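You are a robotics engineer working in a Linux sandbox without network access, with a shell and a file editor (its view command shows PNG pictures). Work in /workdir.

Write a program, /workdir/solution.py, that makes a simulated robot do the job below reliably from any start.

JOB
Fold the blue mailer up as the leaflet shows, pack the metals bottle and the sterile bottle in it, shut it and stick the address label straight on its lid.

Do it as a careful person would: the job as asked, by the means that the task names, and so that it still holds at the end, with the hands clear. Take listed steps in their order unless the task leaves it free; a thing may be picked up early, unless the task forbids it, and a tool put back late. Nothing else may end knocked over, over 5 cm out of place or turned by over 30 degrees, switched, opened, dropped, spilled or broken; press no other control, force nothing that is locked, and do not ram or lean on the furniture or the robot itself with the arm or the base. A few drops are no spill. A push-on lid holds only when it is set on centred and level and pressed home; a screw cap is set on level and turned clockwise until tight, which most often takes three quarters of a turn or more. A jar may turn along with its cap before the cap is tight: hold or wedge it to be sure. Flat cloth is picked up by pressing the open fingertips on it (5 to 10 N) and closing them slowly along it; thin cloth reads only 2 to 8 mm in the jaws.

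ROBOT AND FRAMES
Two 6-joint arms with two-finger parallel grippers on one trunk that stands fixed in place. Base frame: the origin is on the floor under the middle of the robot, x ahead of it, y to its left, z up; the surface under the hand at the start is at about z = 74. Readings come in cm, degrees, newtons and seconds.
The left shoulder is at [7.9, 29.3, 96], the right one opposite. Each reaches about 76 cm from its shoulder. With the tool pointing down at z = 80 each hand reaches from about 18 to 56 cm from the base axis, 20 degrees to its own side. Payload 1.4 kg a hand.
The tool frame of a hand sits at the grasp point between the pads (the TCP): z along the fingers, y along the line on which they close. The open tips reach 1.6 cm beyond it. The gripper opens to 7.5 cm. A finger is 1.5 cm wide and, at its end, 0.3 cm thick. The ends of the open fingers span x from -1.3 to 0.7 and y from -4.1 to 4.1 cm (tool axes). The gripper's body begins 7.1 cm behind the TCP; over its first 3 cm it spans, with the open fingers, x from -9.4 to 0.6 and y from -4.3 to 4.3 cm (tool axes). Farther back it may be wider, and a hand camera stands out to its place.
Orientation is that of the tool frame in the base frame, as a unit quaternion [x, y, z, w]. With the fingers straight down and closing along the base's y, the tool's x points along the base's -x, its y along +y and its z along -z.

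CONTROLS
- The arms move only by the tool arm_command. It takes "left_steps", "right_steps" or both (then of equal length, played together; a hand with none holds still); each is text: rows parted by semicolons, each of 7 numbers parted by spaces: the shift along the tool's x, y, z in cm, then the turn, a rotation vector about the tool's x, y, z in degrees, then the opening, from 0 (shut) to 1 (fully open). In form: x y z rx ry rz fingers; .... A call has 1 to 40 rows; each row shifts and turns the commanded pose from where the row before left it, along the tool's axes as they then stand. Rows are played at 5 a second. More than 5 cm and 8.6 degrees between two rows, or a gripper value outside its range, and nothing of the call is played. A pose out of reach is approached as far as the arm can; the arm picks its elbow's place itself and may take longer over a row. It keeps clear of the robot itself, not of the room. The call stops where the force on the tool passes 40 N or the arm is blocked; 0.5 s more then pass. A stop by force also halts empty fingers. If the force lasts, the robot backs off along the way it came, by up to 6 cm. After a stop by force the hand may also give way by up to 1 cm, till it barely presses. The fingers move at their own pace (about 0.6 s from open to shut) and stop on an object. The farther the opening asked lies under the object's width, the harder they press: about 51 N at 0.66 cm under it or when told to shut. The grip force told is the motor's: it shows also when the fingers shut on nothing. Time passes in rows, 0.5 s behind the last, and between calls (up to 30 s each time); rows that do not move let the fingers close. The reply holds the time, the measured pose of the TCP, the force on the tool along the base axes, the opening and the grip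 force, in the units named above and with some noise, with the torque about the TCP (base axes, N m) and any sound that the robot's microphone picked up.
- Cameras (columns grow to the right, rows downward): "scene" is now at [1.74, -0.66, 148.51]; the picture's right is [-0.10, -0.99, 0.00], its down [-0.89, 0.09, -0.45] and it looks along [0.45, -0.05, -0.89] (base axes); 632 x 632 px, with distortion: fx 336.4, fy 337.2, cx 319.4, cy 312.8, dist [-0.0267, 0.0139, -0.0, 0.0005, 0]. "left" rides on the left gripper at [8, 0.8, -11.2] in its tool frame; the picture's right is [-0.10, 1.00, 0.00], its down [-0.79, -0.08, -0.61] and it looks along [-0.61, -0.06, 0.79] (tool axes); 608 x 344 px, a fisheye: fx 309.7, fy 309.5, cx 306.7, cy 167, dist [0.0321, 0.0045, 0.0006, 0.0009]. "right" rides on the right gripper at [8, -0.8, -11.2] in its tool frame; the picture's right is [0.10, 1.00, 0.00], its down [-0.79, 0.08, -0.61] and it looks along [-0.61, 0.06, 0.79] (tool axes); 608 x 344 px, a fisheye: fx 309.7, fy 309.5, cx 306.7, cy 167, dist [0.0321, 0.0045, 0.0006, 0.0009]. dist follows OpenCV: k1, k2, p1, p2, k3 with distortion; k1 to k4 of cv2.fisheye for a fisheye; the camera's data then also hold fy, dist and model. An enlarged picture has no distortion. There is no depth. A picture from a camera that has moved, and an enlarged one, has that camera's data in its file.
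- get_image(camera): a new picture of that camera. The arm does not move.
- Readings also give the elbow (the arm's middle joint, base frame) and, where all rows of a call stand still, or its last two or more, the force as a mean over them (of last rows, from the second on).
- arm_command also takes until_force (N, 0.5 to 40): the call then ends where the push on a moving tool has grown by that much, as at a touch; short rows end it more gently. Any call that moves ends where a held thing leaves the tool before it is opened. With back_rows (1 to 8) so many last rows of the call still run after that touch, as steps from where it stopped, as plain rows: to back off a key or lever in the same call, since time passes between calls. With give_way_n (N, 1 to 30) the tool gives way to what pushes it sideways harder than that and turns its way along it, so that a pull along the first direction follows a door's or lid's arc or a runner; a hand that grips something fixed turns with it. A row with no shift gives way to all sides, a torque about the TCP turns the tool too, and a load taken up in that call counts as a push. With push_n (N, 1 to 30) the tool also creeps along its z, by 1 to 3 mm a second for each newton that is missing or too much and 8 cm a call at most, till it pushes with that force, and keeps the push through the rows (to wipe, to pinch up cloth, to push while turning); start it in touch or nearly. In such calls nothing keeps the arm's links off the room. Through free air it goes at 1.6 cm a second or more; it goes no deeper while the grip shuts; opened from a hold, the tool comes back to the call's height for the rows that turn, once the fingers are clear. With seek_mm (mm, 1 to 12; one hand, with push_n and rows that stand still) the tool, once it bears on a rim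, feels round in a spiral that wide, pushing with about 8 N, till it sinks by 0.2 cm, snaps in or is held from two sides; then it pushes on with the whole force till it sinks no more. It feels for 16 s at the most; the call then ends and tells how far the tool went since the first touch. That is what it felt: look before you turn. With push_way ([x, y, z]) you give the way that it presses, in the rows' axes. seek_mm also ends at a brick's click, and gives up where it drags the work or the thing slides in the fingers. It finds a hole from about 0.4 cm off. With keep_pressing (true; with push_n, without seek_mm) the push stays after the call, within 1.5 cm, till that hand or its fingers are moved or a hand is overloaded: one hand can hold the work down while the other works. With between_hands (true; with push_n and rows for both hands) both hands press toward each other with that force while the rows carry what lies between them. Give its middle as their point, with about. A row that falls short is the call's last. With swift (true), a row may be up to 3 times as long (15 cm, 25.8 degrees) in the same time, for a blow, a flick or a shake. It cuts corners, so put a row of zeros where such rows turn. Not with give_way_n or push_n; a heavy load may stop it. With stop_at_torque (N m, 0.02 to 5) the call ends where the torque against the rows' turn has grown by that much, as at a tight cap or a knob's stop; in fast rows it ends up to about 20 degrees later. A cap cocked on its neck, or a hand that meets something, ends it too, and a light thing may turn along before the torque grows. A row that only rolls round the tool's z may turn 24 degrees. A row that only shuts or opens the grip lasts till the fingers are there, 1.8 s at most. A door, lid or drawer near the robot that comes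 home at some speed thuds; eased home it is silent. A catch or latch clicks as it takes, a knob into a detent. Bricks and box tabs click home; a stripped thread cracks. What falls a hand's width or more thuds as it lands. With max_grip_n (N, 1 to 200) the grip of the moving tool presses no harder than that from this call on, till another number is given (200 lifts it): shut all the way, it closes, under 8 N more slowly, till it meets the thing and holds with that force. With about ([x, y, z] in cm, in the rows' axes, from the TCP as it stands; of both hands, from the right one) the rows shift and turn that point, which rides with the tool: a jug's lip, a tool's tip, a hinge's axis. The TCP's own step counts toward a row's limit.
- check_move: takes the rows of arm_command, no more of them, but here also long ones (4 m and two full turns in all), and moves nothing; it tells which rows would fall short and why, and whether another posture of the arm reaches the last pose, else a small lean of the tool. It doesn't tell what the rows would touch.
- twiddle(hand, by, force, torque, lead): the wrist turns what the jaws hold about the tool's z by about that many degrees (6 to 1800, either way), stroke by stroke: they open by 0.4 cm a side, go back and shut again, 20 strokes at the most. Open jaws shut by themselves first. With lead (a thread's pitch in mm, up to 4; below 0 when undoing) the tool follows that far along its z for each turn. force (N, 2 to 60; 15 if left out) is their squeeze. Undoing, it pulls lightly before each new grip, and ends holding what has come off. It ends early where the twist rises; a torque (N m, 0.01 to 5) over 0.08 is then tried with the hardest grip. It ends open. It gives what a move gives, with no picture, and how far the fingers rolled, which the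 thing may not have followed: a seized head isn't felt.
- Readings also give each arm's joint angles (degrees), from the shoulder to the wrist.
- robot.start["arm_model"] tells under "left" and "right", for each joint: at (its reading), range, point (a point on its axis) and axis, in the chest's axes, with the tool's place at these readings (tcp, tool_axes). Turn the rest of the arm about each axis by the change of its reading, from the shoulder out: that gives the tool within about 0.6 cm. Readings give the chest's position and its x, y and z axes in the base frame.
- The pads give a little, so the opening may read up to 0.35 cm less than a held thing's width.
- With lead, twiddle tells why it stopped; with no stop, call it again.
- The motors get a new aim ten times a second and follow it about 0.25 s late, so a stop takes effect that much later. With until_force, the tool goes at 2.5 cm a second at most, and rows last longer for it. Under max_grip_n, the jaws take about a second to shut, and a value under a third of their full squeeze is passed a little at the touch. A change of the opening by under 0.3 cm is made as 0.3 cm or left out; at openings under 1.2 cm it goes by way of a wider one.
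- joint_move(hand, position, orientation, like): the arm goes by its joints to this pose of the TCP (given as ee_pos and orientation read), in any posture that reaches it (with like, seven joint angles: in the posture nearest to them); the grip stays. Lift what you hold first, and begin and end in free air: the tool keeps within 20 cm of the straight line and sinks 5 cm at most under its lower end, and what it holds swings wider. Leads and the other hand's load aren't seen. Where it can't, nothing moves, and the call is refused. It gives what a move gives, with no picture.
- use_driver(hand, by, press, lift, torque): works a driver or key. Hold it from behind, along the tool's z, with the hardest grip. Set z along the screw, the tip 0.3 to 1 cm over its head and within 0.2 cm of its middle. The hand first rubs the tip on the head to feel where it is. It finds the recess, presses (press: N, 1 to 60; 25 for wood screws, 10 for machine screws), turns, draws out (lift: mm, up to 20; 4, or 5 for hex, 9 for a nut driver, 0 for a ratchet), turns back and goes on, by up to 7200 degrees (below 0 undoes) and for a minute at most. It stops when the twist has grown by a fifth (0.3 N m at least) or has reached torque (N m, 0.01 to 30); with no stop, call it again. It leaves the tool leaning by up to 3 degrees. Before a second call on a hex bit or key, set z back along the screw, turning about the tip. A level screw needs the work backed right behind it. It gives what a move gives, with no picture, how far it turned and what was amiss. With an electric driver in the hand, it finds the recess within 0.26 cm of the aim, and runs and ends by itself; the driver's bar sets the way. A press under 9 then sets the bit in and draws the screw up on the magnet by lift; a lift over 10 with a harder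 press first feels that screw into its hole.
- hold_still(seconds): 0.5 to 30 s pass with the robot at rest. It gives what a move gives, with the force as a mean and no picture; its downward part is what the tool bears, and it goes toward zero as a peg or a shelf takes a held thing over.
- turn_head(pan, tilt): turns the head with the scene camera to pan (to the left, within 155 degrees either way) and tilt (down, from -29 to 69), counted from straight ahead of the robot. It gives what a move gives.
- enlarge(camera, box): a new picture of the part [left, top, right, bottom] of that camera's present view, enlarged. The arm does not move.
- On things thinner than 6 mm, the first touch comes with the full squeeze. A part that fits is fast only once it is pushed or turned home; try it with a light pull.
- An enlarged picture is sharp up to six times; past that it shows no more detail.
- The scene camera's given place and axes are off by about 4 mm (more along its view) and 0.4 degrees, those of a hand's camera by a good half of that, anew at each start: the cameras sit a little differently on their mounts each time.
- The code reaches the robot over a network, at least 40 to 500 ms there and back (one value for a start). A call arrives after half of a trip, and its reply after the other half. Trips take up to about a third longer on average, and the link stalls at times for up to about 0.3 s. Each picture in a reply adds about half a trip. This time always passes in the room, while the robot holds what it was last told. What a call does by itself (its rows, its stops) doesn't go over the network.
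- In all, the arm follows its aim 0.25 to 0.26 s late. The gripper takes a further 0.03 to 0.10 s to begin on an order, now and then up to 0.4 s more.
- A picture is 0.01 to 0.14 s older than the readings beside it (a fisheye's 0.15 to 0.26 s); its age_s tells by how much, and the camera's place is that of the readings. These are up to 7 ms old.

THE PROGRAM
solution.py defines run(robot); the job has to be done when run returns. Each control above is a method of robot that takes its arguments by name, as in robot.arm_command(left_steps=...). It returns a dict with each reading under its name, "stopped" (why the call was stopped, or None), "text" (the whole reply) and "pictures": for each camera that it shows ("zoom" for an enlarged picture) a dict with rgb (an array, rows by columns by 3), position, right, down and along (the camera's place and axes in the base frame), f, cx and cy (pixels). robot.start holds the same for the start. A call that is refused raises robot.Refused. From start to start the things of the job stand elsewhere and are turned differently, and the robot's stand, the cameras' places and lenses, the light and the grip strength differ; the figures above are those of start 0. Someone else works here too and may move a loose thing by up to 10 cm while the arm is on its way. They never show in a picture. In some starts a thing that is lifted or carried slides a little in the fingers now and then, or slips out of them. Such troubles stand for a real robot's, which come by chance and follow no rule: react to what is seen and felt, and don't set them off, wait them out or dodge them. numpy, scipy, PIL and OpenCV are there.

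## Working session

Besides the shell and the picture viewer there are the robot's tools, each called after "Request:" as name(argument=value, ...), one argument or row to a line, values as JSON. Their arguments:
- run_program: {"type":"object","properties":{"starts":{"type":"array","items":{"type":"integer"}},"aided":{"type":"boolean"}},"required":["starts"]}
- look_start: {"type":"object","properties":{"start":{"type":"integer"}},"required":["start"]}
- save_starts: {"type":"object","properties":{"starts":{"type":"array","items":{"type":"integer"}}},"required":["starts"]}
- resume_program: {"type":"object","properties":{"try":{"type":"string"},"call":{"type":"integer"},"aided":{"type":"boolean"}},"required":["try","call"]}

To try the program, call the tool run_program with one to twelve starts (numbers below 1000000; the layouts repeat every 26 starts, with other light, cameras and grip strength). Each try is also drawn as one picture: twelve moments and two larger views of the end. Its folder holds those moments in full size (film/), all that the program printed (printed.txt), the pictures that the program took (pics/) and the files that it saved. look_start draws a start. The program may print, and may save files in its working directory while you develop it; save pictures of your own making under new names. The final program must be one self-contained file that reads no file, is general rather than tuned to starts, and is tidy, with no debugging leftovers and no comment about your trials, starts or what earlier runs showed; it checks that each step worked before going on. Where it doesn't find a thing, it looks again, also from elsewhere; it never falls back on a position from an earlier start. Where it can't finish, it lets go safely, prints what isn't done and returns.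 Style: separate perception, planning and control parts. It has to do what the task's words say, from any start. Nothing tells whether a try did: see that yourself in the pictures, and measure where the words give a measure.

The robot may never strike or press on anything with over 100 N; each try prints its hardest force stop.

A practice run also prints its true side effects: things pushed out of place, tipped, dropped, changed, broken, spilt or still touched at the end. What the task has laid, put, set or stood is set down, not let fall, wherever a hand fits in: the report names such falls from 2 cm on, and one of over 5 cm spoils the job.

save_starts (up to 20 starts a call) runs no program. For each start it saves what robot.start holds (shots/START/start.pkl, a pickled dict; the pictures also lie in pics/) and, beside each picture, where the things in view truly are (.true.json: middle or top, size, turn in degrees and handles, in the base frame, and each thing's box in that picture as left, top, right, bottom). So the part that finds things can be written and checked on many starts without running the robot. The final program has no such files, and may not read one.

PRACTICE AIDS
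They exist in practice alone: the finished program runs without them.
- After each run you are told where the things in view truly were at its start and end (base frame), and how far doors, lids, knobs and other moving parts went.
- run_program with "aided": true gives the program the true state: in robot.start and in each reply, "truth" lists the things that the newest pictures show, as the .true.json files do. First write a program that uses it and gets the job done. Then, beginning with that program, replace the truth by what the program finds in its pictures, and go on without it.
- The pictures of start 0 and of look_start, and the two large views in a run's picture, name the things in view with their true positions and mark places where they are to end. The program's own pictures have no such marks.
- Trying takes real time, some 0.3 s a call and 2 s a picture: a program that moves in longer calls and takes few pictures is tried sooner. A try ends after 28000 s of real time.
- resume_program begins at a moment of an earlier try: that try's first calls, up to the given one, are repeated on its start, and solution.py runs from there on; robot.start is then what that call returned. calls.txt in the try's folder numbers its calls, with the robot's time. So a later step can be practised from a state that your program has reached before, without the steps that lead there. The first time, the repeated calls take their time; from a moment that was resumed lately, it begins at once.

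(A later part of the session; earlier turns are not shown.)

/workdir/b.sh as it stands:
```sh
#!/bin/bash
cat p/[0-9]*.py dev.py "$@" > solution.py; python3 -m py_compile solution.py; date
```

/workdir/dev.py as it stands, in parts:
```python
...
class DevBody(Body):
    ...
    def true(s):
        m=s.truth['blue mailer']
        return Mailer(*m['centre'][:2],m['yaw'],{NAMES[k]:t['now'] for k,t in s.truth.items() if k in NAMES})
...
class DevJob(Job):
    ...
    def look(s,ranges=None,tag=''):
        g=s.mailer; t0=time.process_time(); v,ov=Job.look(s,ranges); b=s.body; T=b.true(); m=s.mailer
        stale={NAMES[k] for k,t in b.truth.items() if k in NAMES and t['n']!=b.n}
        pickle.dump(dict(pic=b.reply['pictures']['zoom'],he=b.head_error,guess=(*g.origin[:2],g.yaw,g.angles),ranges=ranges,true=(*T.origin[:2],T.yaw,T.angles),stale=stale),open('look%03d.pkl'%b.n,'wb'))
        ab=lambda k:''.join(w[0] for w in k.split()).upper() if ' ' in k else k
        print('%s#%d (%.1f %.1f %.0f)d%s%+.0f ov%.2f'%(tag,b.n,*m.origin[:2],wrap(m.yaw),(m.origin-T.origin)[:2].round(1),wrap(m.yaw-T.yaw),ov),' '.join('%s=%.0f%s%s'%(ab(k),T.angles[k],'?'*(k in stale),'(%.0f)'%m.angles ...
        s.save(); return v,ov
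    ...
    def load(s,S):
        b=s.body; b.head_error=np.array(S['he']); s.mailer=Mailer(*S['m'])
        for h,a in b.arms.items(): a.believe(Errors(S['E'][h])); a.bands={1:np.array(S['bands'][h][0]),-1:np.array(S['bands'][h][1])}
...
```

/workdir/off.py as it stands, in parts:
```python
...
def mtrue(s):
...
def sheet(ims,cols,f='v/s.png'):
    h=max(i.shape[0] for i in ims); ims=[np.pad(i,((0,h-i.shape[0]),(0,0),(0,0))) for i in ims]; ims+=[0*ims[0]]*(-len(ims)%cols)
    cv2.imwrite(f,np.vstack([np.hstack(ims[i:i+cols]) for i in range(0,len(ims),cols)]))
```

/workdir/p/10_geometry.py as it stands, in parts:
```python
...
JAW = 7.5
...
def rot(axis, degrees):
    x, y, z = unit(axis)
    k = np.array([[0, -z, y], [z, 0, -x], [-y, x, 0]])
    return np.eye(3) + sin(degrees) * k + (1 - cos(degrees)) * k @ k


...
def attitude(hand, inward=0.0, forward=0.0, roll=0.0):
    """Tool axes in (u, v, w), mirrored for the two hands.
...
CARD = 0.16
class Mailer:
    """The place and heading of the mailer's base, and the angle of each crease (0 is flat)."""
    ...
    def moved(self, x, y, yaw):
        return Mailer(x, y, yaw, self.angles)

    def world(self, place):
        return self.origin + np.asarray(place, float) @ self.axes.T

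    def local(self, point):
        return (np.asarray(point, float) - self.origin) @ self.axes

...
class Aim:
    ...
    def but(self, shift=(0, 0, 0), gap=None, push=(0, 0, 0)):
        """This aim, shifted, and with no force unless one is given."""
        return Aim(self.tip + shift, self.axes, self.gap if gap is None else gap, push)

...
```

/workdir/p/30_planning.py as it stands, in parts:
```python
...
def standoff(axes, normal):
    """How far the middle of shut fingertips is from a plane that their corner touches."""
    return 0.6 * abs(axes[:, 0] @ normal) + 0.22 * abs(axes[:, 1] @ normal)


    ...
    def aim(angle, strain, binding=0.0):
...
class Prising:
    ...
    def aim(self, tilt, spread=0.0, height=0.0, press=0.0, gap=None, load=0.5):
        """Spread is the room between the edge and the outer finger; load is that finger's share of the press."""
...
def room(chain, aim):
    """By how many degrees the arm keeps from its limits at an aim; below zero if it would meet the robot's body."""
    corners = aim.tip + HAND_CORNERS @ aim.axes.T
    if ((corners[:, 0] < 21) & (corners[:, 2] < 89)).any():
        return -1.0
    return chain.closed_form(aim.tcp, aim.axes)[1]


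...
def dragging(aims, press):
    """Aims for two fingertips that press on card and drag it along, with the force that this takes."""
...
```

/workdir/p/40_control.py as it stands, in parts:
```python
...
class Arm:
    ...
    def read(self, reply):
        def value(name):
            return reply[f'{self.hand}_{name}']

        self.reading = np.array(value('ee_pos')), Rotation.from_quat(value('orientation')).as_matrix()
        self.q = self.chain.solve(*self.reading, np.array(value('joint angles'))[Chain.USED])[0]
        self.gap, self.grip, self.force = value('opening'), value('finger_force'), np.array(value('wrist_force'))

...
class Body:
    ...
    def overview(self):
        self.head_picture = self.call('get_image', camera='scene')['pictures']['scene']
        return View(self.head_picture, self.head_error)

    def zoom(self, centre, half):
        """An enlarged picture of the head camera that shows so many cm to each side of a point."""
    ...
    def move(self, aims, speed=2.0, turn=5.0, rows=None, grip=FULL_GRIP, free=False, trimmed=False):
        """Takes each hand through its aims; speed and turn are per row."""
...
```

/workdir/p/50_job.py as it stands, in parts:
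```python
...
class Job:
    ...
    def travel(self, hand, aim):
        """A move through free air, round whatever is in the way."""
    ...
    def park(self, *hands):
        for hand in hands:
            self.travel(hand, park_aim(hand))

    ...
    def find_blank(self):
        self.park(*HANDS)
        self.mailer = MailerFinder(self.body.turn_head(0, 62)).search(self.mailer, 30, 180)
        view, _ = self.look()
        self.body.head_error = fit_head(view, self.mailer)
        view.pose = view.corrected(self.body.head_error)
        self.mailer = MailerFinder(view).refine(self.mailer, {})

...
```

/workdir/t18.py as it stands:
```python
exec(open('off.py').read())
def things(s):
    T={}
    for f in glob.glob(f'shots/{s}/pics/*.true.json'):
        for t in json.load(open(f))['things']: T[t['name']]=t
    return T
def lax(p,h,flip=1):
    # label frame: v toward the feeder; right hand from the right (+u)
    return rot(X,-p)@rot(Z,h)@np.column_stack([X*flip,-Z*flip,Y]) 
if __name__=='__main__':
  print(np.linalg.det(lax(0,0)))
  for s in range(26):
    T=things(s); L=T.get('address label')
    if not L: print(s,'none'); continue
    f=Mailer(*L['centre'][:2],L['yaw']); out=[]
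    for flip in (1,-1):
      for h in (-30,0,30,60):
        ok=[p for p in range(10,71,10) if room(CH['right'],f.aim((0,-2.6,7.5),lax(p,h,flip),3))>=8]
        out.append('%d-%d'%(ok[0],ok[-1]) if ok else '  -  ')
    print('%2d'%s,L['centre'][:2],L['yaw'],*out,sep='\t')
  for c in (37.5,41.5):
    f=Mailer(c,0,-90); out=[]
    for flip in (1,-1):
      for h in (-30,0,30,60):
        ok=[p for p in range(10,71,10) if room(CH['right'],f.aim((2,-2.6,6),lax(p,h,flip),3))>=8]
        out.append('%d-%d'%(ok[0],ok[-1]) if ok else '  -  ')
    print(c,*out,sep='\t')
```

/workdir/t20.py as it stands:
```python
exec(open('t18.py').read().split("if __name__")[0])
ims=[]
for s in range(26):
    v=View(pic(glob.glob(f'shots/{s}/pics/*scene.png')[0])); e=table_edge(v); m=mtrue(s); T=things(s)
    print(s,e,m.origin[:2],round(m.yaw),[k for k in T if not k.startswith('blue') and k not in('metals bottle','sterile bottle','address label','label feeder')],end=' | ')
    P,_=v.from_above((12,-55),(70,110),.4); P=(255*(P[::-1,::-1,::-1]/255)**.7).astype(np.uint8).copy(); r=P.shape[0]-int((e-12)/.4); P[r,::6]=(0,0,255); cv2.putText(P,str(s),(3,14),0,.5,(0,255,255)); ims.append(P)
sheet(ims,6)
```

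```bash
cd /workdir; for f in e13 f1 f2 f3 f5 g0 g1 g3 i1; do echo "#### $f"; cat exp/$f.py | cut -c1-300; done; python3 - <<'E'
exec(open('t18.py').read().split("if __name__")[0])
for s in range(26):
    T=things(s); m=mtrue(s)
    print(s,'M',m.origin[:2].round(0),round(m.yaw),*[(k[0],[round(x) for x in T[k]['centre'][:2]],T[k]['yaw'],m.local(T[k]['centre']).round(0)[:2].tolist()) for k in ('metals bottle','sterile bottle','label feeder') if k in T])
print(T['metals bottle'],T['label feeder'],T['address label'],[k for k in T if not k.startswith('blue')])
E
```

```text
#### e13
def run(robot):
    b=Bot2(robot); b.head(0,62)
    for h in b.a: b.a[h].calibrate(CAL[20,h])
    b.go(left=at([35,25,90],DOWN,0),right=at([35,-12,88],DOWN,1),free=True)
    def A(*ks): return [b.truth.get(k,{}).get('now') for k in ks]
    S=('right outer wall','right wall top','right inner wall'); a=b.a['right']
    for N,g in [(16,7),(16,10),(20,7)]:
        b.pic('right'); c,M=b.mframe(); W=lambda u,v,w:c+M@np.array([u,v,w]); U,V=M[:,0],M[:,1]; L=lambda p:M.T@(p-c)
        def T(ui,psi,op,w=.17,F=0,fu=0,o=None):
            R=rot(V,-psi)@frame(-Z,-U); return at(W(ui,0,w)-R[:,1]*op/2,R,op/7.5 if o is None else o,-F*Z-fu*U)
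        op=7.0; ui=19.2-op
        b.go(right=T(21-op,-5,op,4),free=True,kw=dict(max_grip_n=200)); b.go(right=T(21-op,-5,op,1.5),free=True)
        b.go(right=[T(21-op,-5,op,.6),T(21-op,-5,op,.6,2.5)],speed=.3)
        b.go(right=[T(21-op,-5,op,.6,2.5,2),T(ui,-5,op,.6,2.5,2)],speed=.25); s='N%d g%.1f %s'%(N,g,L(a.tip))
        b.go(right=T(ui,-2,op,F=N),n=6); a.op=0
        b.go(right=T(ui,-2,op,F=N,o=0),n=6,kw=dict(max_grip_n=g)); b.note(robot.enlarge(camera='right',box=[200,60,420,200]))
        s+=' op%.2f g%.1f'%(a.opening,b.last['right_finger_force'])
        for psi,k in((4,0),(12,0),(22,.2),(32,.4)):
            b.go(right=T(ui,psi,op-k,F=N,o=0),n=8); s+=' | %s op%.2f g%.1f'%(A(*S),a.opening,b.last['right_finger_force'])
            if a.opening<3: break
        b.note(robot.enlarge(camera='right',box=[200,60,420,200])); a.op=1
        b.go(right=[T(ui,psi,op,F=2,o=1),T(ui,10,7.4,6)]); print(s,A(*S))
        if A(*S)[2]>10: break
    b.pic('right'); c,M=b.mframe();U,V=M[:,0],M[:,1]
    RL=frame(-Z+0.7*U,-U)
    b.go(left=at(W(-6,0,4),RL,0),right=at(W(23,0,6),rot(V,45)@frame(-Z,-U),0),free=True,kw=dict(max_grip_n=200))
    b.go(left=[at(W(-6,0,.1),RL,0),at(W(-6,0,.1),RL,0,-15*Z)],right=at(W(22,0,.5),rot(V,50)@frame(-Z,-U),0),speed=.5)
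    b.go(right=at(W(18.5,0,.3),rot(V,50)@frame(-Z,-U),0),speed=.4); b.zoom(W(5,0,0),25); print(A(*S))
    def P(a,r,th):
        a=np.radians(a); return at(W(9.58+r*np.cos(a)+.3*np.sin(a),0,r*np.sin(a)-.3*np.cos(a)),rot(V,th)@frame(-Z,-U),0)
    b.go(right=[P(15,8,55),P(25,6,60),P(35,4.3,60)],speed=.5); last=35
    for top in (90,120,150,175):
        b.go(right=[P(a,4.3,max(10,min(60,120-a))) for a in range(last,top+1,5)],speed=.6); s='%d held %s F%s %s'%(top,A(*S),b.force('right'),a.p-a.pose[0])
        last=int(.65*(top-18)/5)*5-25
        b.go(right=[P(a,4.3,max(10,min(60,120-a))) for a in range(top,last-1,-5)],speed=1); print(s,'free',A(*S),b.force('right'))
    b.note(robot.hold_still(seconds=30)); print(A(*S)); b.zoom(W(5,0,0),18)
    b.go(right=[P(50,14,20),P(90,14,0),P(150,14,0),P(150,4.3,-10)]); last=150
    for low in (75,60,30):
        b.go(right=[P(a+8,4.3,-10 if a>60 else 10) for a in range(last,low-1,-5)],speed=.6); s='%d held %s'%(low,A(*S))
        b.go(right=[P(a+8,4.3,-10 if a>60 else 10) for a in range(low,126,5)],speed=1); last=125; print(s,'free',A(*S))
    b.angles()
#### f1
def setup(robot,start=20):
    b=DevBody(robot); j=Job(b)
    for h in HANDS: b.arms[h].believe(Errors(CAL[start,h]))
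    def look(tag=None,*only):
        b.zoom(j.mailer.world((0,3,3)) if j.mailer else (40,0,74),24); j.mailer=b.true()
        if tag: b.say(tag,*only)
    j.look=look; j.on=()
    def note(t):
        m=j.mailer; b.say(t+''.join(' %s%s%.1f F%s'%(h[0].upper(),m.local(a.actual.tip).round(1),a.gap,(a.force@m.axes).round(0)) for h,a in b.arms.items()),*j.on)
    j.note=note
    return b,j
def check(b,**ways):
    args={}
    for h,way in ways.items():
        p,R=b.arms[h].sent; rows=[]
        for aim in way:
            rows.append(' '.join('%.3f'%x for x in [*(R.T@(aim.tcp-p)),*rotvec_of(R.T@aim.axes),(aim.gap or 0)/7.5])); p,R=aim.tcp,aim.axes
        args[h+'_steps']=';'.join(rows)
    return b.robot.check_move(**args)
def to_middle(j,T=Mailer(40,-1,-90)):
    j.body.call('turn_head',pan=0,tilt=62); j.look(); j.rest('left','right')
    for k in range(3):
        j.rest(j.slide(straight_path(j.mailer,T,wrap(-90-j.mailer.yaw)),25)); j.look()
        if np.linalg.norm(j.mailer.origin-T.origin)<1.5: break
    j.look('slid')
def resume(robot,start=20):
    b,j=setup(robot,start); b.chk=False
    for h in HANDS: Body.reset(b,h)
    b.chk=True; b.call('turn_head',pan=0,tilt=62); j.look(); return b,j
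#### f2
def run(robot):
    b,j=setup(robot); b.call('turn_head',pan=0,tilt=62); j.look()
    j.rest('left','right'); j.look('start')
    a=b.arms['right']; q=a.q.copy(); b.reset('right'); print('after reset',(a.q-q).round(2))
    j.body.move({'right':a.aim.but((2,2,2))},free=True); print((a.command-a.q-a.band).round(2))
    for flap,name in (('front','front'),('wing','right wing')):
        for k in range(3):
            g=j.prise('right',flap); b.call('get_image',camera='right'); j.look(); print(flap,g,j.mailer.angles[name])
            if j.mailer.angles[name]>11: break
    j.look('prised')
#### f3
def run(robot):
    b,j=setup(robot); b.call('turn_head',pan=0,tilt=62); j.look()
    j.rest('left','right'); T=Mailer(40,-1,-90)
    for k in range(2):
        j.rest(j.slide(straight_path(j.mailer,T,wrap(-90-j.mailer.yaw)),25)); j.look('slid')
        if np.linalg.norm(j.mailer.origin-T.origin)<1.5: break
    j.pin('left',-2,12,7,35); a=b.arms['right']
    def A(): return b.truth['front wall']['now']
    first=True
    for tilt,lean,H,D in [(-5,0,4,3),(-5,0,8,3),(-12,0,4,3),(-12,0,8,5),(-5,15,8,3),(-5,0,12,5),(-12,15,6,3),(0,0,8,3)]:
        m=b.true(); gap=2.5 if tilt<-6 else 4 if tilt<0 else 0
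        R=rot(X,-tilt)@attitude('right',lean,0,90); across=rot(X,-tilt)@-Y
        low=.6*sin(lean)+.22*sin(-tilt)
        def T(al,out=0,h=0,H=0,D=0):
            e=np.array([2.6,-5.3-5*cos(al)-out,5*sin(al)+low+h])
            return m.aim(e-across*gap/2,R,gap,H*np.array([0,cos(al),-sin(al)])-D*Z)
        if tilt==0: break
        b.fly({'right':T(0,.7,4)}); b.move({'right':T(0,.7,.8)},free=True)
        if first: b.call('get_image',camera='right'); first=False
        b.move({'right':[T(0,.7),T(0,.7,0,0,D)]},speed=.25); s='t%d l%d H%d D%d z%.2f'%(tilt,lean,H,D,m.local(a.actual.tip+a.actual.axes[:,1]*gap/2*np.sign(a.actual.axes[:,1]@m.axes@across))[2]-low)
        b.move({'right':[T(0,.7,0,D*.7,D),T(0,0,0,D*.7,D),T(0,0,0,H,D)]},speed=.2)
        e=m.local(a.actual.tip)-m.local(T(0).tip); s+=' in%.2f z%.2f'%(e[1],e[2])
        b.move({'right':[T(0,0,0,H,0)]+[T(al,0,0,H) for al in (2,4,6,8,10)]},rows=1); e=m.local(a.actual.tip)-m.local(T(0).tip); s+=' | %.1f in%.2f z%.2f'%(A(),e[1],e[2])
        if A()>4:
            b.move({'right':[T(al,0,0,H) for al in range(12,26,2)]},rows=1); e=m.local(a.actual.tip)-m.local(T(0).tip); s+=' | %.1f in%.2f z%.2f'%(A(),e[1],e[2])
        b.move({'right':[a.aim.but(),T(0,1.5,3)]})
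        if A()>1.5:
            P=lambda w,F=0:m.aim((2.6,-9,w),attitude('right',0,0,90),0,-F*Z)
            b.move({'right':[P(4),P(.16),P(.16,4),P(3)]},speed=1)
        print(s,A(),b.truth['blue mailer']['centre'][:2],b.truth['blue mailer']['yaw'])
#### f5
def run(robot):
    b,j=setup(robot); to_middle(j); T=Mailer(40,-1,-90)
    for hand,flap,N,g,lean in [('right','wing',14,12,22),('left','wing',14,12,22),('right','back ear',14,12,25),('left','back ear',14,16,25),('right','inner',14,12,25),('left','inner',10,12,25),('right','front ear',14,12,0),('left','front ear',10,16,0),('right','front',14,12,None)]:
        if np.linalg.norm(j.mailer.origin-T.origin)>2.5 or abs(j.mailer.yaw+90)>8: j.rest(j.slide(straight_path(j.mailer,T,wrap(-90-j.mailer.yaw)),25)); j.look()
        P=Prising(j.mailer,hand,flap,.6,lean); a=b.arms[hand]; names=['front'] if flap=='front' else [hand+' inner',hand+' top'] if flap=='inner' else [hand+' '+flap]
        w=(4.91 if flap=='inner' else P.width)-.75; m0=j.mailer
        def A(): m=b.true(); return '%.0f/%.2f/%.0f'%(sum(m.angles[n] for n in names),a.gap,a.grip)
        b.fly({hand:P.aim(-2,.7,8)}); b.move({hand:P.aim(-2,.7,1)},free=True); b.call('get_image',camera=hand)
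        b.move({hand:[P.aim(-2,.7,0),P.aim(-2,.7,0,10)]},speed=.3); s='%s %s N%d g%d l%s'%(hand[0],flap,N,g,lean)
        a.aim=a.aim.with_gap(w); b.move({hand:P.aim(-2,.2,0,10,w)},rows=6,grip=g); s+=' '+A()
        if 'wing' in flap: b.call('enlarge',camera=hand,box=[200,50,420,200])
        W=[P.aim(t,-.3,0,N,w,max(0,.5-(t+2)/8)) for t in np.linspace(-1,34,18)]
        for k in range(3): b.move({hand:W[k*6:(k+1)*6]},rows=1,grip=g); s+=' '+A()
        b.move({hand:[P.aim(t,-.3,0,N,w,0) for t in range(32,14,-3)]+[P.aim(15,-.3,0,4,w,0)]},rows=1,grip=g); s+=' '+A()
        b.move({hand:[P.aim(15,-.3,0,0,w+1.6)]},rows=4); b.move({hand:[P.aim(15,-.3,2,0,w+1.6),P.aim(10,0,8,0,w+1.6)]}); s+=' -> '+A()
        j.rest(hand); j.look(); print(s,(j.mailer.origin-m0.origin)[:2].round(1),j.mailer.yaw-m0.yaw)
    j.look('end')
#### g0
def play(b,j,hand,aims,*only,every=1,lead=2,**k):
    b.only=only; b.every=every; b.ref=b.arms[OTHER[hand]].actual
    r=b.follow(hand,aims,lead,**k); b.every=1; b.watch(hand,len(aims)-1,r)
def touch(b,hand,aim):
    a=b.arms[hand]; low=aim.but(Z*(TABLE+standoff(aim.axes,Z)-aim.tip[2]))
    b.move({hand:[low,low.but(-.4*Z,push=-3*Z)]},speed=.4); dz=a.actual.tip[2]-low.tip[2]; print('touch',round(dz,2),a.force.round(0))
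    b.move({hand:[aim.but((dz+.6)*Z),aim.but(dz*Z)]},speed=.4); print(' up',(a.actual.tip-a.aim.tip).round(2))
    return dz

def L(m,*d): return m.axes@np.array(d,float)
#### g1
def prise(b,j,hand,flap,bh,N,g,top,stop=.5):
    P=Prising(j.mailer,hand,flap,bh); a=b.arms[hand]; names={'inner':[hand+' inner',hand+' top'],'wing':[hand+' wing','back'],'back ear':[hand+' back ear','back']}.get(flap,[flap,hand+' back ear'])
    w=P.width-stop; m0=j.mailer
    def A():
        m=b.true(); t=a.actual; o=t.axes[:,1]*np.sign(t.axes[:,1]@m.axes@P.outward); f=m.local(t.tip-o*a.gap/2)-P.foot; e=m.local(t.tip+o*a.gap/2)
        return ' | %.0f+%.0f %.2f g%.0f F%.0f ft%+.1f'%(*[m.angles[n] for n in names],a.gap,a.grip,a.force[2],f@P.outward)
    b.fly({hand:P.aim(-1,.6,8)}); b.move({hand:P.aim(-1,.6,1)},free=True)
    b.move({hand:[P.aim(-1,.6,0),P.aim(-1,.6,0,8,None,.4)]},speed=.3); s='%s %s b%.1f N%d g%d\n'%(hand[0],flap,bh,N,g)
    a.aim=a.aim.with_gap(P.span-.9)
    b.move({hand:[P.aim(-1,0,0,8,P.span-.9,.4)]*3+[P.aim(-1,0,0,n,P.span-.9,3/n) for n in np.linspace(8,N,4)]},rows=1,grip=g); s+=A()
    a.aim=a.aim.with_gap(w)
    b.move({hand:[P.aim(-1,-.3,0,N,w,3/N)]*2+[P.aim(t,-.3,0,N,w,max(0,.1-t/20)) for t in np.arange(1,top+1,3)]},rows=1,grip=g); s+=A()
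    e=top*.45
    b.move({hand:[P.aim(t,-.3,0,N,w,0) for t in np.arange(top-2,e,-3)]+[P.aim(e,-.3,0,N/2,w,0)]},rows=1,grip=g); s+=A()
    w=min(7.5,a.gap+1.4)
    b.move({hand:[P.aim(e,-.3,0,0,w)]},rows=4); b.move({hand:[P.aim(e,-.3,2,0,w),P.aim(10,0,8,0,w)]})
    j.rest(hand); j.look(); s+=A()[:9]; print(s,(j.mailer.origin-m0.origin)[:2].round(1),j.mailer.yaw-m0.yaw)
def run(robot):
    b,j=resume(robot); b.chk=False
    prise(b,j,'right','front',1.4,26,16,25)
    prise(b,j,'right','front',1.4,26,16,37)
    prise(b,j,'left','wing',1.4,24,14,25)
    prise(b,j,'right','back ear',1.2,20,12,34,.7)
    prise(b,j,'right','back',1.4,24,14,49)
    prise(b,j,'right','inner',1.2,26,16,34,.9)
    j.look('end')
#### g3
EARS={'back ear':[(-35,13,7.2,50,-15,0),(0,13,7.2,50,-10,0),(35,13,7.2,50,0,-15),(70,13,7.2,50,20,-30),(105,13,7.2,50,40,-45),(142,13,7.2,42,50,-60)],
 'front ear':[(-50,13,-7.4,20,25,50),(0,13,-7.4,25,30,45),(35,13,-7.4,32,32,45),(70,13,-7.4,40,30,35),(105,13,-7.4,45,22,40),(142,13,-7.4,50,10,55)]}
def ears(b,j,hand):
    s=SIDE[hand]; j.pin(OTHER[hand],16.2,0,7.5,38,0,24); j.look('pin %s %s'%(b.arms[OTHER[hand]].force,b.arms[OTHER[hand]].actual.tip),'ear')
    for e in EARS:
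        m=j.mailer; name=hand+' '+e; m.angles['back']=88
        W,B=sweep(m,hand,name,EARS[e]); out=W[0].but(L(m,s*4,0,2))
        b.fly({hand:out.but(L(m,s*3,0,8))}); b.move({hand:out},free=True)
        play(b,j,hand,W,name,'front','back',every=2,lead=3,speed=1.2); j.look()
        b.move({hand:B},speed=1.5); b.move({hand:[B[-1].but(L(m,s*3,0,2)),B[-1].but(L(m,s*8,0,9))]}); j.look(e)
    j.unpin(OTHER[hand]); j.rest('left','right')
def run(robot):
    b,j=resume(robot); b.chk=False; j.mailer.angles|={'front':93}
    NOTE=b.true
    def true():
        m=NOTE(); m.angles['front']=m.angles['front'] or 92; m.angles['back']=m.angles['back'] or 88; return m
    b.true=true
    ears(b,j,'right'); j.look(); ears(b,j,'left'); j.look('end')
#### i1
def run(robot):
    b,j=resume(robot); b.chk=False; b.every=99
    j.recentre('right',Mailer(39,0,-90)); 
    for _ in 'ab': b.move({'right':b.arms['right'].actual.but(gap=7.5,push=-24*Z)},rows=3)
    j.look('centred'); j.mailer.angles|={'front':88,'back':88}
    for e in EAR_KEYS: j.fold_ear('left',e); j.look(e,'left','front','back'); j.mailer.angles|={'front':88,'back':88}
    j.prise('left','inner',1.2,26,16,34,.9); j.rest('left'); j.look('prised','left')
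    j.on=('left in','left out','left top'); j.roll_side('left'); j.rest('left','right'); j.look('end')
0 M [50. -6.] 129 ('m', [37, 24], 110.0, [31.0, -9.0]) ('s', [46, 24], -51.0, [25.0, -16.0])
1 M [46. -7.] -111 ('m', [53, 22], -35.0, [-30.0, -3.0]) ('s', [63, 16], -4.0, [-28.0, 7.0])
2 M [ 39. -14.] -94 ('m', [41, 20], -75.0, [-33.0, -0.0]) ('s', [55, 21], -139.0, [-36.0, 13.0])
3 M [46. -5.] 95 ('m', [33, 21], -41.0, [27.0, 11.0]) ('s', [43, 32], 148.0, [37.0, -0.0]) ('l', [37, -34], -109.0, [-28.0, 12.0])
4 M [49. -1.] -63 ('m', [40, 32], -50.0, [-33.0, 7.0]) ('s', [61, 32], -68.0, [-24.0, 25.0]) ('l', [41, -35], -75.0, [26.0, -23.0])
5 M [ 44. -10.] 21 ('m', [63, 7], 6.0, [24.0, 9.0]) ('s', [50, 18], 141.0, [16.0, 24.0]) ('l', [45, -41], -121.0, [-10.0, -29.0])
6 M [39. 12.] -99 ('m', [44, 32], -60.0, [-21.0, 2.0]) ('s', [55, 30], -34.0, [-20.0, 13.0])
7 M [38. 18.] -117 ('m', [38, 41], 1.0, [-21.0, -10.0]) ('s', [58, 35], -59.0, [-24.0, 11.0])
8 M [42. -6.] -69 ('m', [66, 29], -113.0, [-24.0, 35.0]) ('s', [62, 20], -172.0, [-17.0, 27.0])
9 M [50. -3.] 109 ('m', [53, 36], 3.0, [35.0, -15.0]) ('s', [49, 25], -111.0, [27.0, -8.0])
10 M [46.  3.] -151 ('m', [56, 29], 78.0, [-22.0, -18.0]) ('s', [42, 27], -163.0, [-8.0, -23.0])
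11 M [49. 23.] -150 ('m', [44, 42], -173.0, [-6.0, -19.0]) ('s', [62, 44], 169.0, [-23.0, -12.0])
12 M [34. -9.] -50 ('m', [47, 21], -152.0, [-14.0, 29.0]) ('s', [37, 41], 29.0, [-36.0, 34.0])
13 M [38. -8.] -113 ('m', [53, 18], 162.0, [-30.0, 3.0]) ('s', [41, 20], 123.0, [-27.0, -8.0]) ('l', [46, -36], -80.0, [23.0, 18.0])
14 M [42. -9.] -119 ('m', [45, 21], 153.0, [-28.0, -11.0]) ('s', [32, 18], -93.0, [-19.0, -22.0]) ('l', [42, -35], -119.0, [22.0, 13.0])
15 M [38. 13.] -179 ('m', [36, 39], 75.0, [1.0, -26.0]) ('s', [27, 32], -173.0, [11.0, -19.0])
16 M [37. 11.] -104 ('m', [42, 41], 14.0, [-31.0, -3.0]) ('s', [57, 33], 84.0, [-27.0, 14.0])
17 M [36. -3.] -99 ('m', [50, 18], -4.0, [-23.0, 11.0]) ('s', [27, 30], -86.0, [-32.0, -14.0])
18 M [46. 16.] 164 ('m', [37, 40], -112.0, [14.0, -20.0]) ('s', [48, 42], -139.0, [5.0, -25.0])
19 M [37.  1.] -90 ('m', [43, 26], -17.0, [-25.0, 7.0]) ('s', [50, 15], -167.0, [-14.0, 13.0])
20 M [37.  6.] -92 ('m', [35, 36], 122.0, [-30.0, -3.0]) ('s', [55, 32], -4.0, [-27.0, 17.0])
21 M [44. -6.] -120 ('m', [53, 25], 52.0, [-31.0, -8.0]) ('s', [58, 11], -153.0, [-22.0, 3.0])
22 M [43.  8.] -20 ('m', [45, 45], -160.0, [-11.0, 35.0]) ('s', [55, 44], 169.0, [-1.0, 39.0]) ('l', [52, -22], -72.0, [19.0, -24.0])
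23 M [43.  3.] 126 ('m', [56, 31], -27.0, [15.0, -27.0]) ('s', [55, 41], 83.0, [24.0, -33.0])
24 M [50.  6.] -130 ('m', [49, 29], 84.0, [-17.0, -16.0]) ('s', [57, 40], -76.0, [-31.0, -17.0])
25 M [42.  2.] -36 ('m', [38, 40], -14.0, [-26.0, 29.0]) ('s', [50, 32], 79.0, [-11.0, 29.0]) ('l', [50, -26], -123.0, [23.0, -18.0])
{'name': 'metals bottle', 'centre': [38.3, 40.2, 75.7], 'size': [3.4, 7.1, 3.4], 'yaw': -14.0, 'tilt': 0, 'foot_top_z': [74.0, 77.4], 'box': [408, 53, 471, 93]} {'name': 'label feeder', 'centre': [50.1, -26.3, 77.7], 'size': [12.0, 11.8, 7.5], 'yaw': -123.0, 'tilt': 0, 'foot_top_z': [74.0, 81.5], 'box': [19, 163, 96, 250]} {'name': 'address label', 'centre': [46.5, -23.9, 81.5], 'size': [5.6, 8.0, 0.0], 'yaw': -123.0, 'tilt': 0, 'foot_top_z': [81.5, 81.6], 'box': [28, 179, 59, 223]} ['metals bottle', 'sterile bottle', 'address label', 'label feeder']
```

```bash
cd /workdir; python3 t20.py >/dev/null; ls runs | tail -3
```

```text
078_start20
079_start20
080_start20
```

View /workdir/v/s.png

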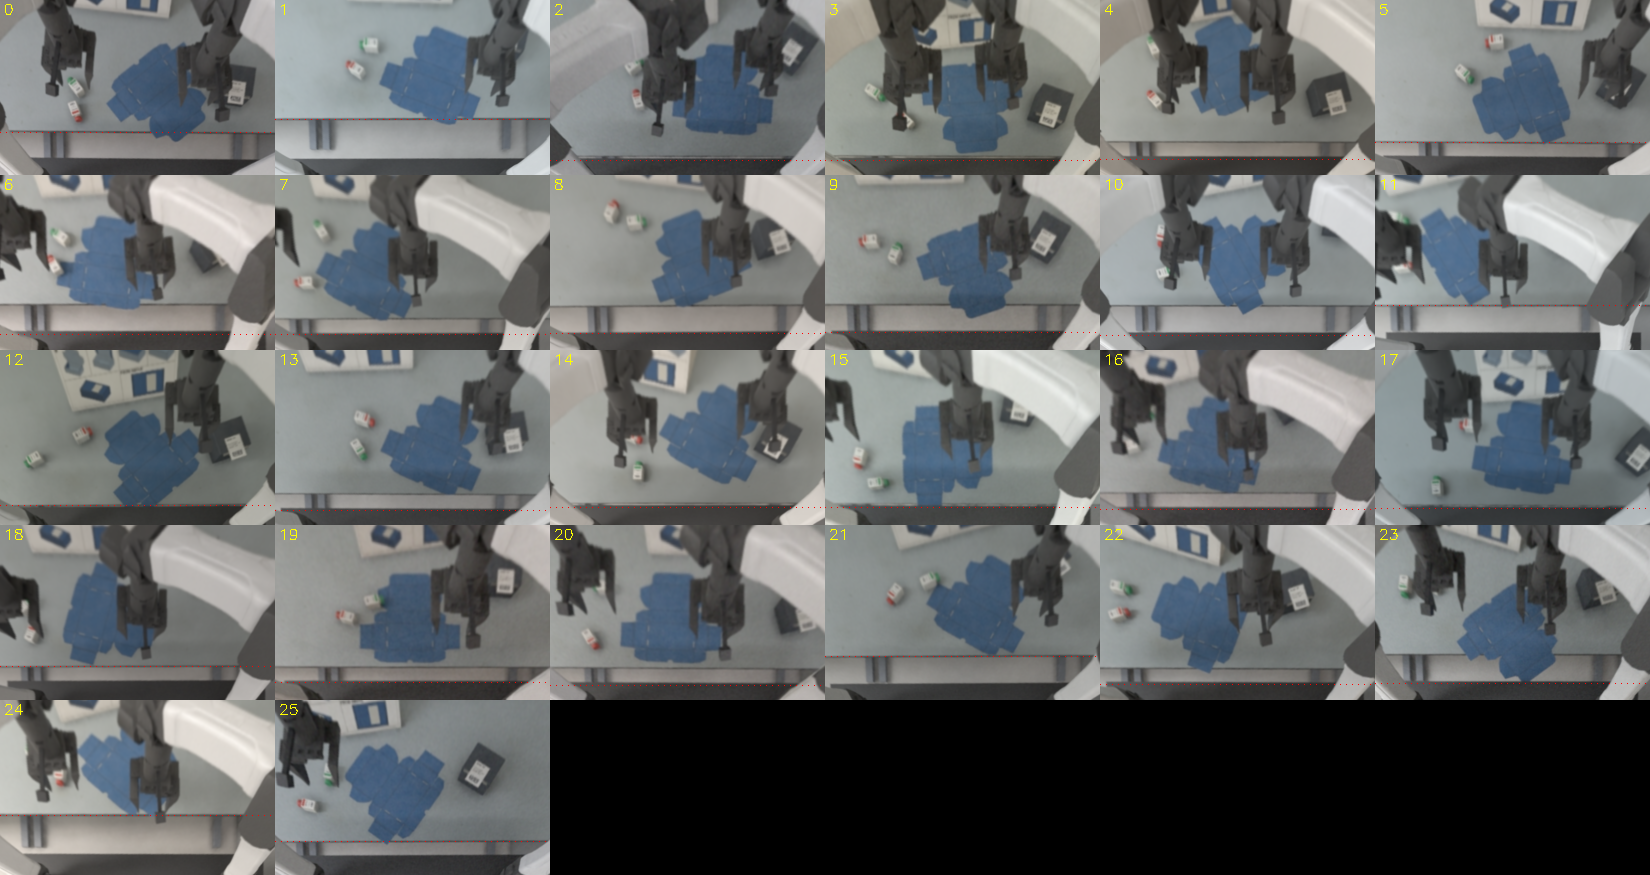

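```bash
cd /workdir; python3 - <<'E'
exec(open('off.py').read())
ims=[]
for s in (12,17,3):
    im=cv2.imread(glob.glob(f'shots/{s}/pics/*scene.png')[0]); ims.append((255*(im/255.)**.7).astype(np.uint8)[:480])
f=sorted(glob.glob('runs/075_start20/pics/*.png')); print(f)
for x in f[:1]+f[-2:]: ims.append(cv2.resize((255*(cv2.imread(x)/255.)**.7).astype(np.uint8),(632,632))[:632])
sheet(ims,3)
for s in (12,17,3): print([ (t['name'],t['centre'],t['size'],t['yaw']) for f in glob.glob(f'shots/{s}/pics/*.true.json') for t in json.load(open(f))['things'] if not t['name'].startswith('blue')])
E
```

```text
['runs/075_start20/pics/648_scene.png', 'runs/075_start20/pics/651_scene.png', 'runs/075_start20/pics/652_zoom.png', 'runs/075_start20/pics/653_zoom.png', 'runs/075_start20/pics/654_zoom.png', 'runs/075_start20/pics/657_right.png']
[('metals bottle', [47.0, 21.2, 75.7], [3.4, 7.1, 3.4], -152.0), ('sterile bottle', [37.1, 40.9, 75.7], [3.4, 7.1, 3.4], 29.0), ('address label', [38.4, -35.5, 81.5], [5.6, 8.0, 0.0], -71.0), ('metals bottle', [47.0, 21.2, 75.7], [3.4, 7.1, 3.4], -152.0), ('sterile bottle', [37.1, 40.9, 75.7], [3.4, 7.1, 3.4], 29.0), ('address label', [38.4, -35.5, 81.5], [5.6, 8.0, 0.0], -71.0), ('metals bottle', [47.0, 21.2, 75.7], [3.4, 7.1, 3.4], -152.0), ('sterile bottle', [37.1, 40.9, 75.7], [3.4, 7.1, 3.4], 29.0), ('address label', [38.4, -35.5, 81.5], [5.6, 8.0, 0.0], -71.0)]
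[('metals bottle', [50.4, 17.6, 75.7], [3.4, 7.1, 3.4], -4.0), ('sterile bottle', [26.7, 30.0, 75.7], [3.4, 7.1, 3.4], -86.0), ('address label', [35.3, -45.5, 81.5], [5.6, 8.0, 0.0], -128.0), ('metals bottle', [50.4, 17.6, 75.7], [3.4, 7.1, 3.4], -4.0), ('sterile bottle', [26.7, 30.0, 75.7], [3.4, 7.1, 3.4], -86.0), ('address label', [35.3, -45.5, 81.5], [5.6, 8.0, 0.0], -128.0), ('metals bottle', [50.4, 17.6, 75.7], [3.4, 7.1, 3.4], -4.0), ('sterile bottle', [26.7, 30.0, 75.7], [3.4, 7.1, 3.4], -86.0), ('address label', [35.3, -45.5, 81.5], [5.6, 8.0, 0.0], -128.0)]
[('metals bottle', [33.2, 21.1, 75.7], [3.4, 7.1, 3.4], -41.0), ('sterile bottle', [43.4, 32.2, 75.7], [3.4, 7.1, 3.4], 148.0), ('address label', [32.9, -32.7, 81.5], [5.6, 8.0, 0.0], -109.0), ('label feeder', [37.0, -34.1, 77.7], [12.0, 11.8, 7.5], -109.0), ('metals bottle', [33.2, 21.1, 75.7], [3.4, 7.1, 3.4], -41.0), ('sterile bottle', [43.4, 32.2, 75.7], [3.4, 7.1, 3.4], 148.0), ('address label', [32.9, -32.7, 81.5], [5.6, 8.0, 0.0], -109.0), ('label feeder', [37.0, -34.1, 77.7], [12.0, 11.8, 7.5], -109.0), ('metals bottle', [33.2, 21.1, 75.7], [3.4, 7.1, 3.4], -41.0), ('sterile bottle', [43.4, 32.2, 75.7], [3.4, 7.1, 3.4], 148.0), ('address label', [32.9, -32.7, 81.5], [5.6, 8.0, 0.0], -109.0), ('label feeder', [37.0, -34.1, 77.7], [12.0, 11.8, 7.5], -109.0)]
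```

View /workdir/v/s.png

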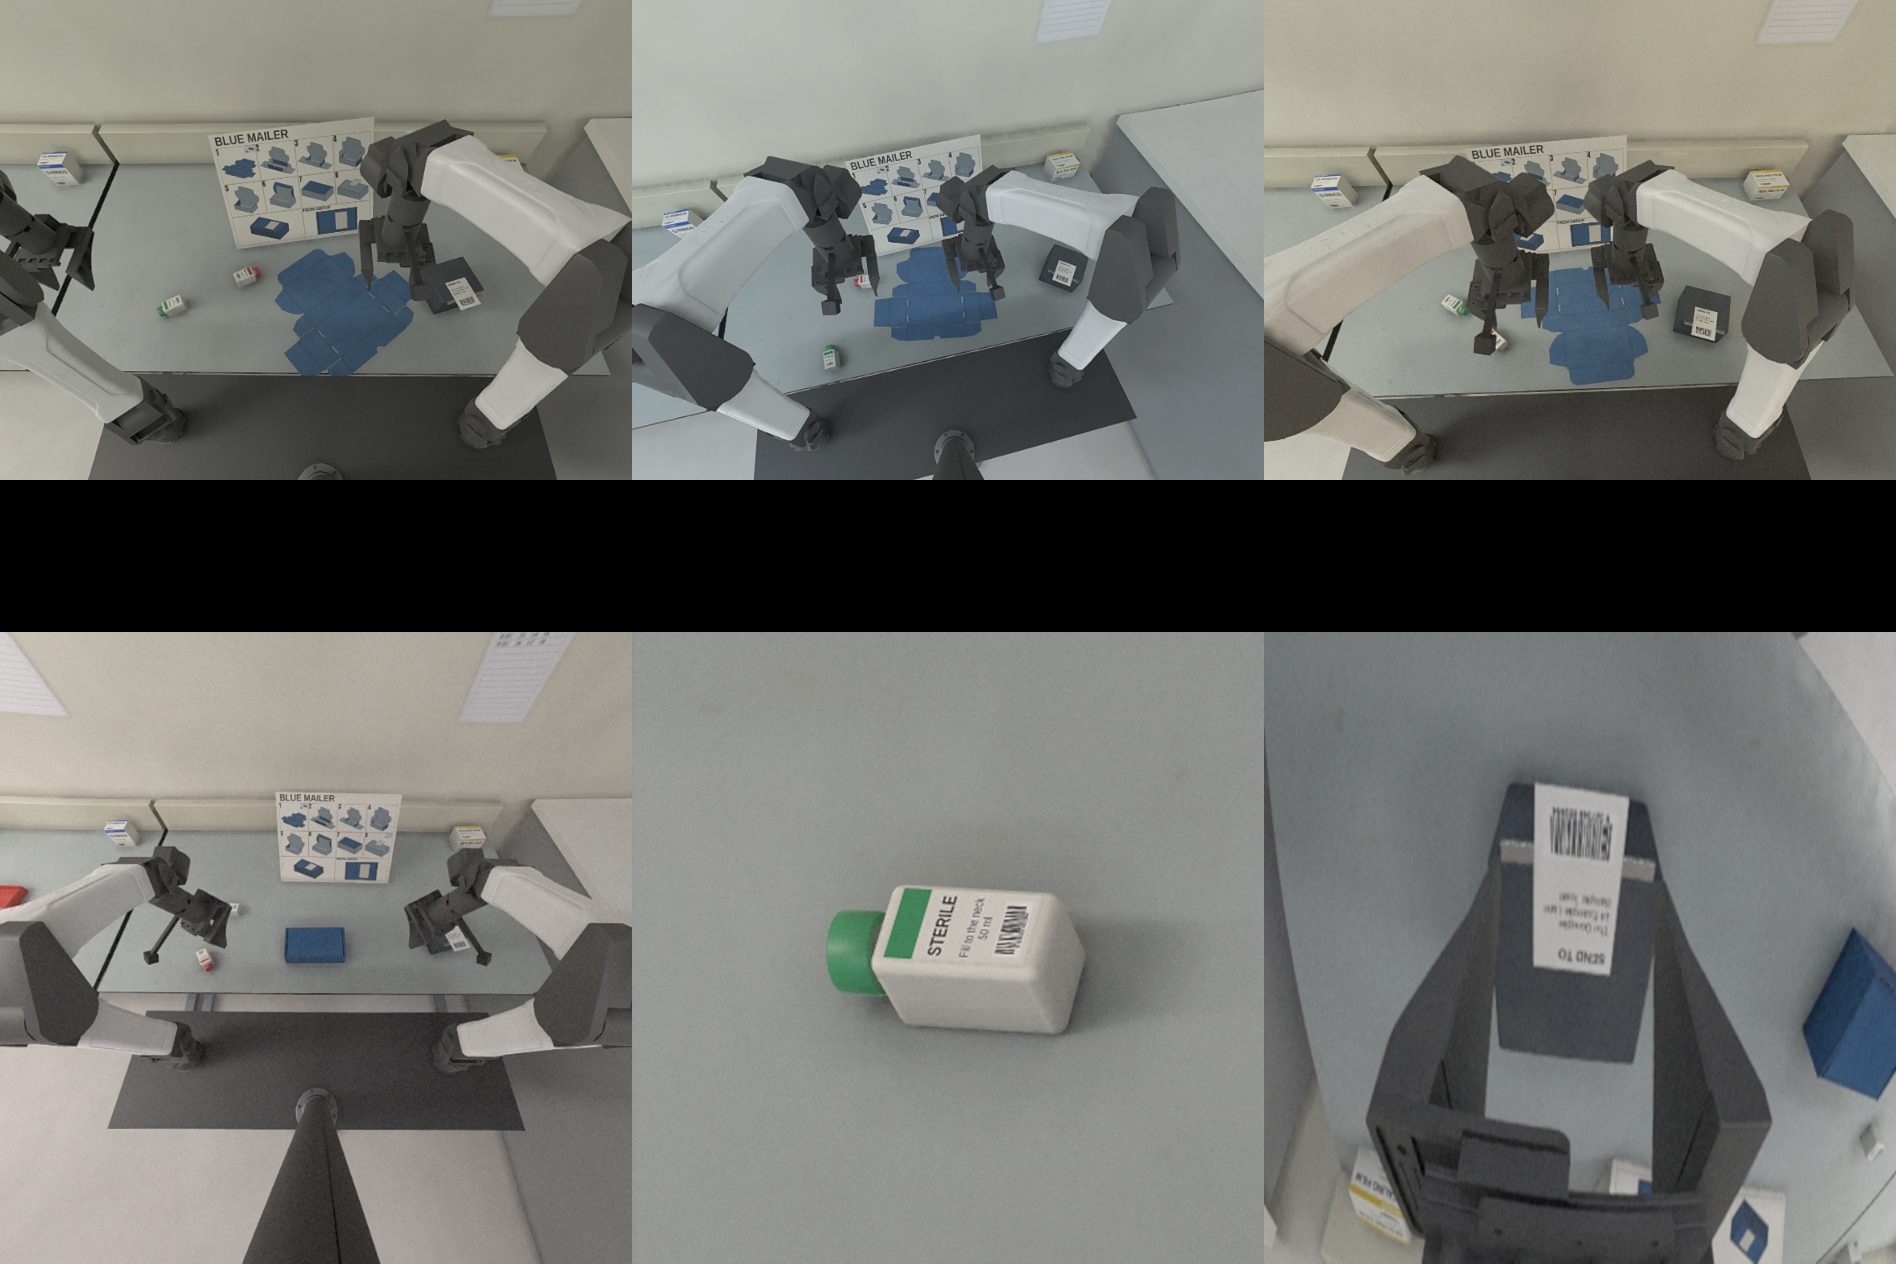

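```bash
cd /workdir; cat > exp/m1.py <<'E'
def run(robot):
    b=DevBody(robot); j=DevJob(b); j.find_blank()
    def stroke(hand,u,v,heading,turn,press):
        m=j.mailer; path=[m.moved(*(m.world((u,v,0))-rot(Z,m.yaw+t)@np.array([u,v,0]))[:2],m.yaw+t) for t in np.linspace(0,turn,7)]
        axes=rot(Z,heading)@attitude(hand); aims=[p.aim((u,v,CARD+standoff(axes,Z)),axes,JAW) for p in path]
        if min(room(b.arms[hand].chain,a) for a in aims)<5: print('unreach',u,v,heading); return
        j.travel(hand,aims[0].but(10*Z)); b.move({hand:aims[0].but(Z)},free=True); b.move({hand:[aims[0],aims[0].but(push=-press*Z)]},speed=.4)
        b.move({hand:dragging(aims,press)},speed=1,turn=4); b.move({hand:[aims[-1],aims[-1].but(10*Z)]}); j.park(hand); j.look(tag='%s %s turn %d N%d: %.0f -> '%(hand,(u,v,heading),turn,press,m.yaw))
    stroke('right',0,0,0,-40,9); stroke('right',0,5.3,-90,-40,9); stroke('right',0,5.3,90,-40,9); stroke('left',-14.8,0,0,40,9); stroke('right',0,0,0,40,20); stroke('right',0,7.8,0,-40,4)
    b.overview(); [b.zoom(np.array(b.truth[k]['centre']),10) for k in ('metals bottle','sterile bottle','address label')]
E
./b.sh exp/m1.py
```

```text
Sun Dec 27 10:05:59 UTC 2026
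```

Request:
run_program(
  starts=[25],
  aided=true,
)

```text
start 25: the program ran to its end; ended at 9 s after 9 calls; force stops 0; side effects: none; picture: runs/081_start25/film.png
truly, at the start (base frame, cm): blue mailer middle [42.2, 1.9, 74.1], turned -36.0 degrees; metals bottle middle [38.3, 40.2, 75.7], turned -14.0 degrees; blue mailer inside top [42.4, 2.2, 74.2], turned -36.0 degrees; sterile bottle middle [50.0, 31.6, 75.7], turned 79.0 degrees; address label middle [46.5, -23.9, 81.5], turned -123.0 degrees; blue mailer left back ear middle [37.2, 14.9, 74.1], turned to 0.0 degrees (shut 90.0, open 0.0); blue mailer left lid wing middle [42.8, 20.8, 74.1], turned to 0.0 degrees (shut 90.0, open 0.0); blue mailer left inner wall middle [28.0, 12.1, 74.1], turned to 0.0 degrees (shut 90.0, open 0.0); blue mailer left wall top middle [30.2, 10.6, 74.1], turned to 0.0 degrees (shut 90.0, open 0.0); blue mailer left outer wall middle [32.4, 9.0, 74.1], turned to -0.0 degrees (shut 90.0, open 0.0); label feeder middle [50.1, -26.3, 77.7], turned -123.0 degrees; blue mailer lid middle [51.3, 14.4, 74.1], turned to -0.0 degrees (shut 90.0, open 0.0); blue mailer back wall middle [46.8, 8.2, 74.1], turned to -0.0 degrees (shut 90.0, open 0.0); blue mailer left front ear middle [28.3, 2.5, 74.1], turned to -0.0 degrees (shut 90.0, open 0.0); blue mailer tuck flap middle [55.6, 20.4, 74.1], turned to -0.0 degrees (shut 90.0, open 0.0); blue mailer front wall middle [37.6, -4.4, 74.1], turned to 0.0 degrees (shut 90.0, open 0.0)
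truly, at the end (base frame, cm): blue mailer middle [42.2, 1.9, 74.1], turned -36.0 degrees; metals bottle middle [38.3, 40.2, 75.7], turned -14.0 degrees; blue mailer inside top [42.4, 2.2, 74.2], turned -36.0 degrees; sterile bottle middle [50.0, 31.6, 75.7], turned 79.0 degrees; address label middle [46.5, -23.9, 81.5], turned -123.0 degrees; label feeder middle [50.1, -26.3, 77.7], turned -123.0 degrees; blue mailer left lid wing middle [42.8, 20.8, 74.1], turned to 0.0 degrees (shut 90.0, open 0.0); blue mailer left back ear middle [37.2, 14.9, 74.1], turned to 0.0 degrees (shut 90.0, open 0.0); blue mailer left inner wall middle [28.0, 12.1, 74.1], turned to 0.0 degrees (shut 90.0, open 0.0); blue mailer left wall top middle [30.2, 10.6, 74.1], turned to 0.0 degrees (shut 90.0, open 0.0); blue mailer left outer wall middle [32.4, 9.0, 74.1], turned to -0.0 degrees (shut 90.0, open 0.0); blue mailer right front ear middle [47.1, -11.1, 74.1], turned to -0.0 degrees (shut 90.0, open 0.0); blue mailer tuck flap middle [55.6, 20.4, 74.1], turned to -0.0 degrees (shut 90.0, open 0.0); blue mailer lid middle [51.3, 14.4, 74.1], turned to -0.0 degrees (shut 90.0, open 0.0)
truly, parts that move: blue mailer left back ear turns from 90 (shut) to 0 (open) degrees: 0 at the start, 0 to 0 on the way, 0 at the end; blue mailer left lid wing turns from 90 (shut) to 0 (open) degrees: 0 at the start, 0 to 0 on the way, 0 at the end; blue mailer left inner wall turns from 90 (shut) to 0 (open) degrees: 0 at the start, 0 to 0 on the way, 0 at the end; blue mailer left wall top turns from 90 (shut) to 0 (open) degrees: 0 at the start, 0 to 0 on the way, 0 at the end; blue mailer left outer wall turns from 90 (shut) to 0 (open) degrees: -0 at the start, -0 to -0 on the way, -0 at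 the end; blue mailer lid turns from 90 (shut) to 0 (open) degrees: -0 at the start, -0 to -0 on the way, -0 at the end; blue mailer back wall turns from 90 (shut) to 0 (open) degrees: -0 at the start, -0 to -0 on the way, -0 at the end; blue mailer left front ear turns from 90 (shut) to 0 (open) degrees: -0 at the start, -0 to -0 on the way, -0 at the end
#5 (42.8 2.1 -35)d[0.6 0.2]+1 ov0.98 
unreach 0 0 0
unreach 0 5.3 -90
unreach 0 5.3 90
unreach -14.8 0 0
unreach 0 0 0
unreach 0 7.8 0
```

```bash
cd /workdir; python3 - <<'E'
exec(open('off.py').read())
print(CH['right'].limits.T)
for x,y in ((42,2),(42,-10),(32,-10),(50,0),(50,-15),(32,5)):
  print((x,y))
  for lean in (0,15,30):
    print('  ',lean,[round(room(CH['right'],Mailer(x,y,-90).aim((0,0,.3),rot(Z,h)@attitude('right',0,lean),7.5))) for h in range(-180,180,30)])
E
```

```text
[[-148.  -88.    2.  -88.    2. -118.]
 [ 173.  118.  175.   88.  178.  118.]]
(42, 2)
   0 [-17, -49, -42, -9, 22, 23, 10, 3, 3, 12, 26, 15]
   15 [-22, -51, -44, -15, 15, 39, 46, 49, 49, 44, 37, 9]
   30 [-28, -53, -48, -22, 8, 42, 67, 74, 74, 64, 34, 1]
(42, -10)
   0 [-30, -61, -28, 5, 35, 43, 40, 39, 41, 43, 33, 3]
   15 [-34, -61, -32, -2, 28, 56, 63, 66, 63, 56, 26, -4]
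   30 [-39, -61, -38, -11, 21, 55, 57, 53, 57, 53, 18, -13]
(32, -10)
   0 [-19, -53, -36, -3, 28, 57, 55, 54, 54, 56, 43, 13]
   15 [-26, -55, -41, -11, 19, 50, -1, 49, 49, 51, 35, 4]
   30 [-33, -56, -45, -20, 9, -1, -1, -1, 34, 42, 26, -6]
(50, 0)
   0 [-25, -57, -34, -2, -2, -19, -33, -39, -35, -24, -7, 7]
   15 [-29, -58, -37, -14, -5, 4, 11, 14, 13, 7, -2, -12]
   30 [-67, -78, -72, -49, -14, 23, 50, 60, 54, 32, -3, -40]
(50, -15)
   0 [-41, -50, -17, 14, 35, 25, 16, 15, 22, 34, 22, -9]
   15 [-44, -51, -22, 8, 39, 50, 56, 57, 52, 43, 16, -15]
   30 [-47, -53, -29, 0, 33, 64, 70, 69, 67, 42, 8, -22]
(32, 5)
   0 [-4, -36, -55, -22, 10, 40, 38, 35, 34, 36, 40, 27]
   15 [-10, -40, -56, -27, 3, 34, -1, 60, 62, 58, 50, 21]
   30 [-18, -44, -57, -33, -5, -1, -1, -1, 60, 66, 47, 13]
```

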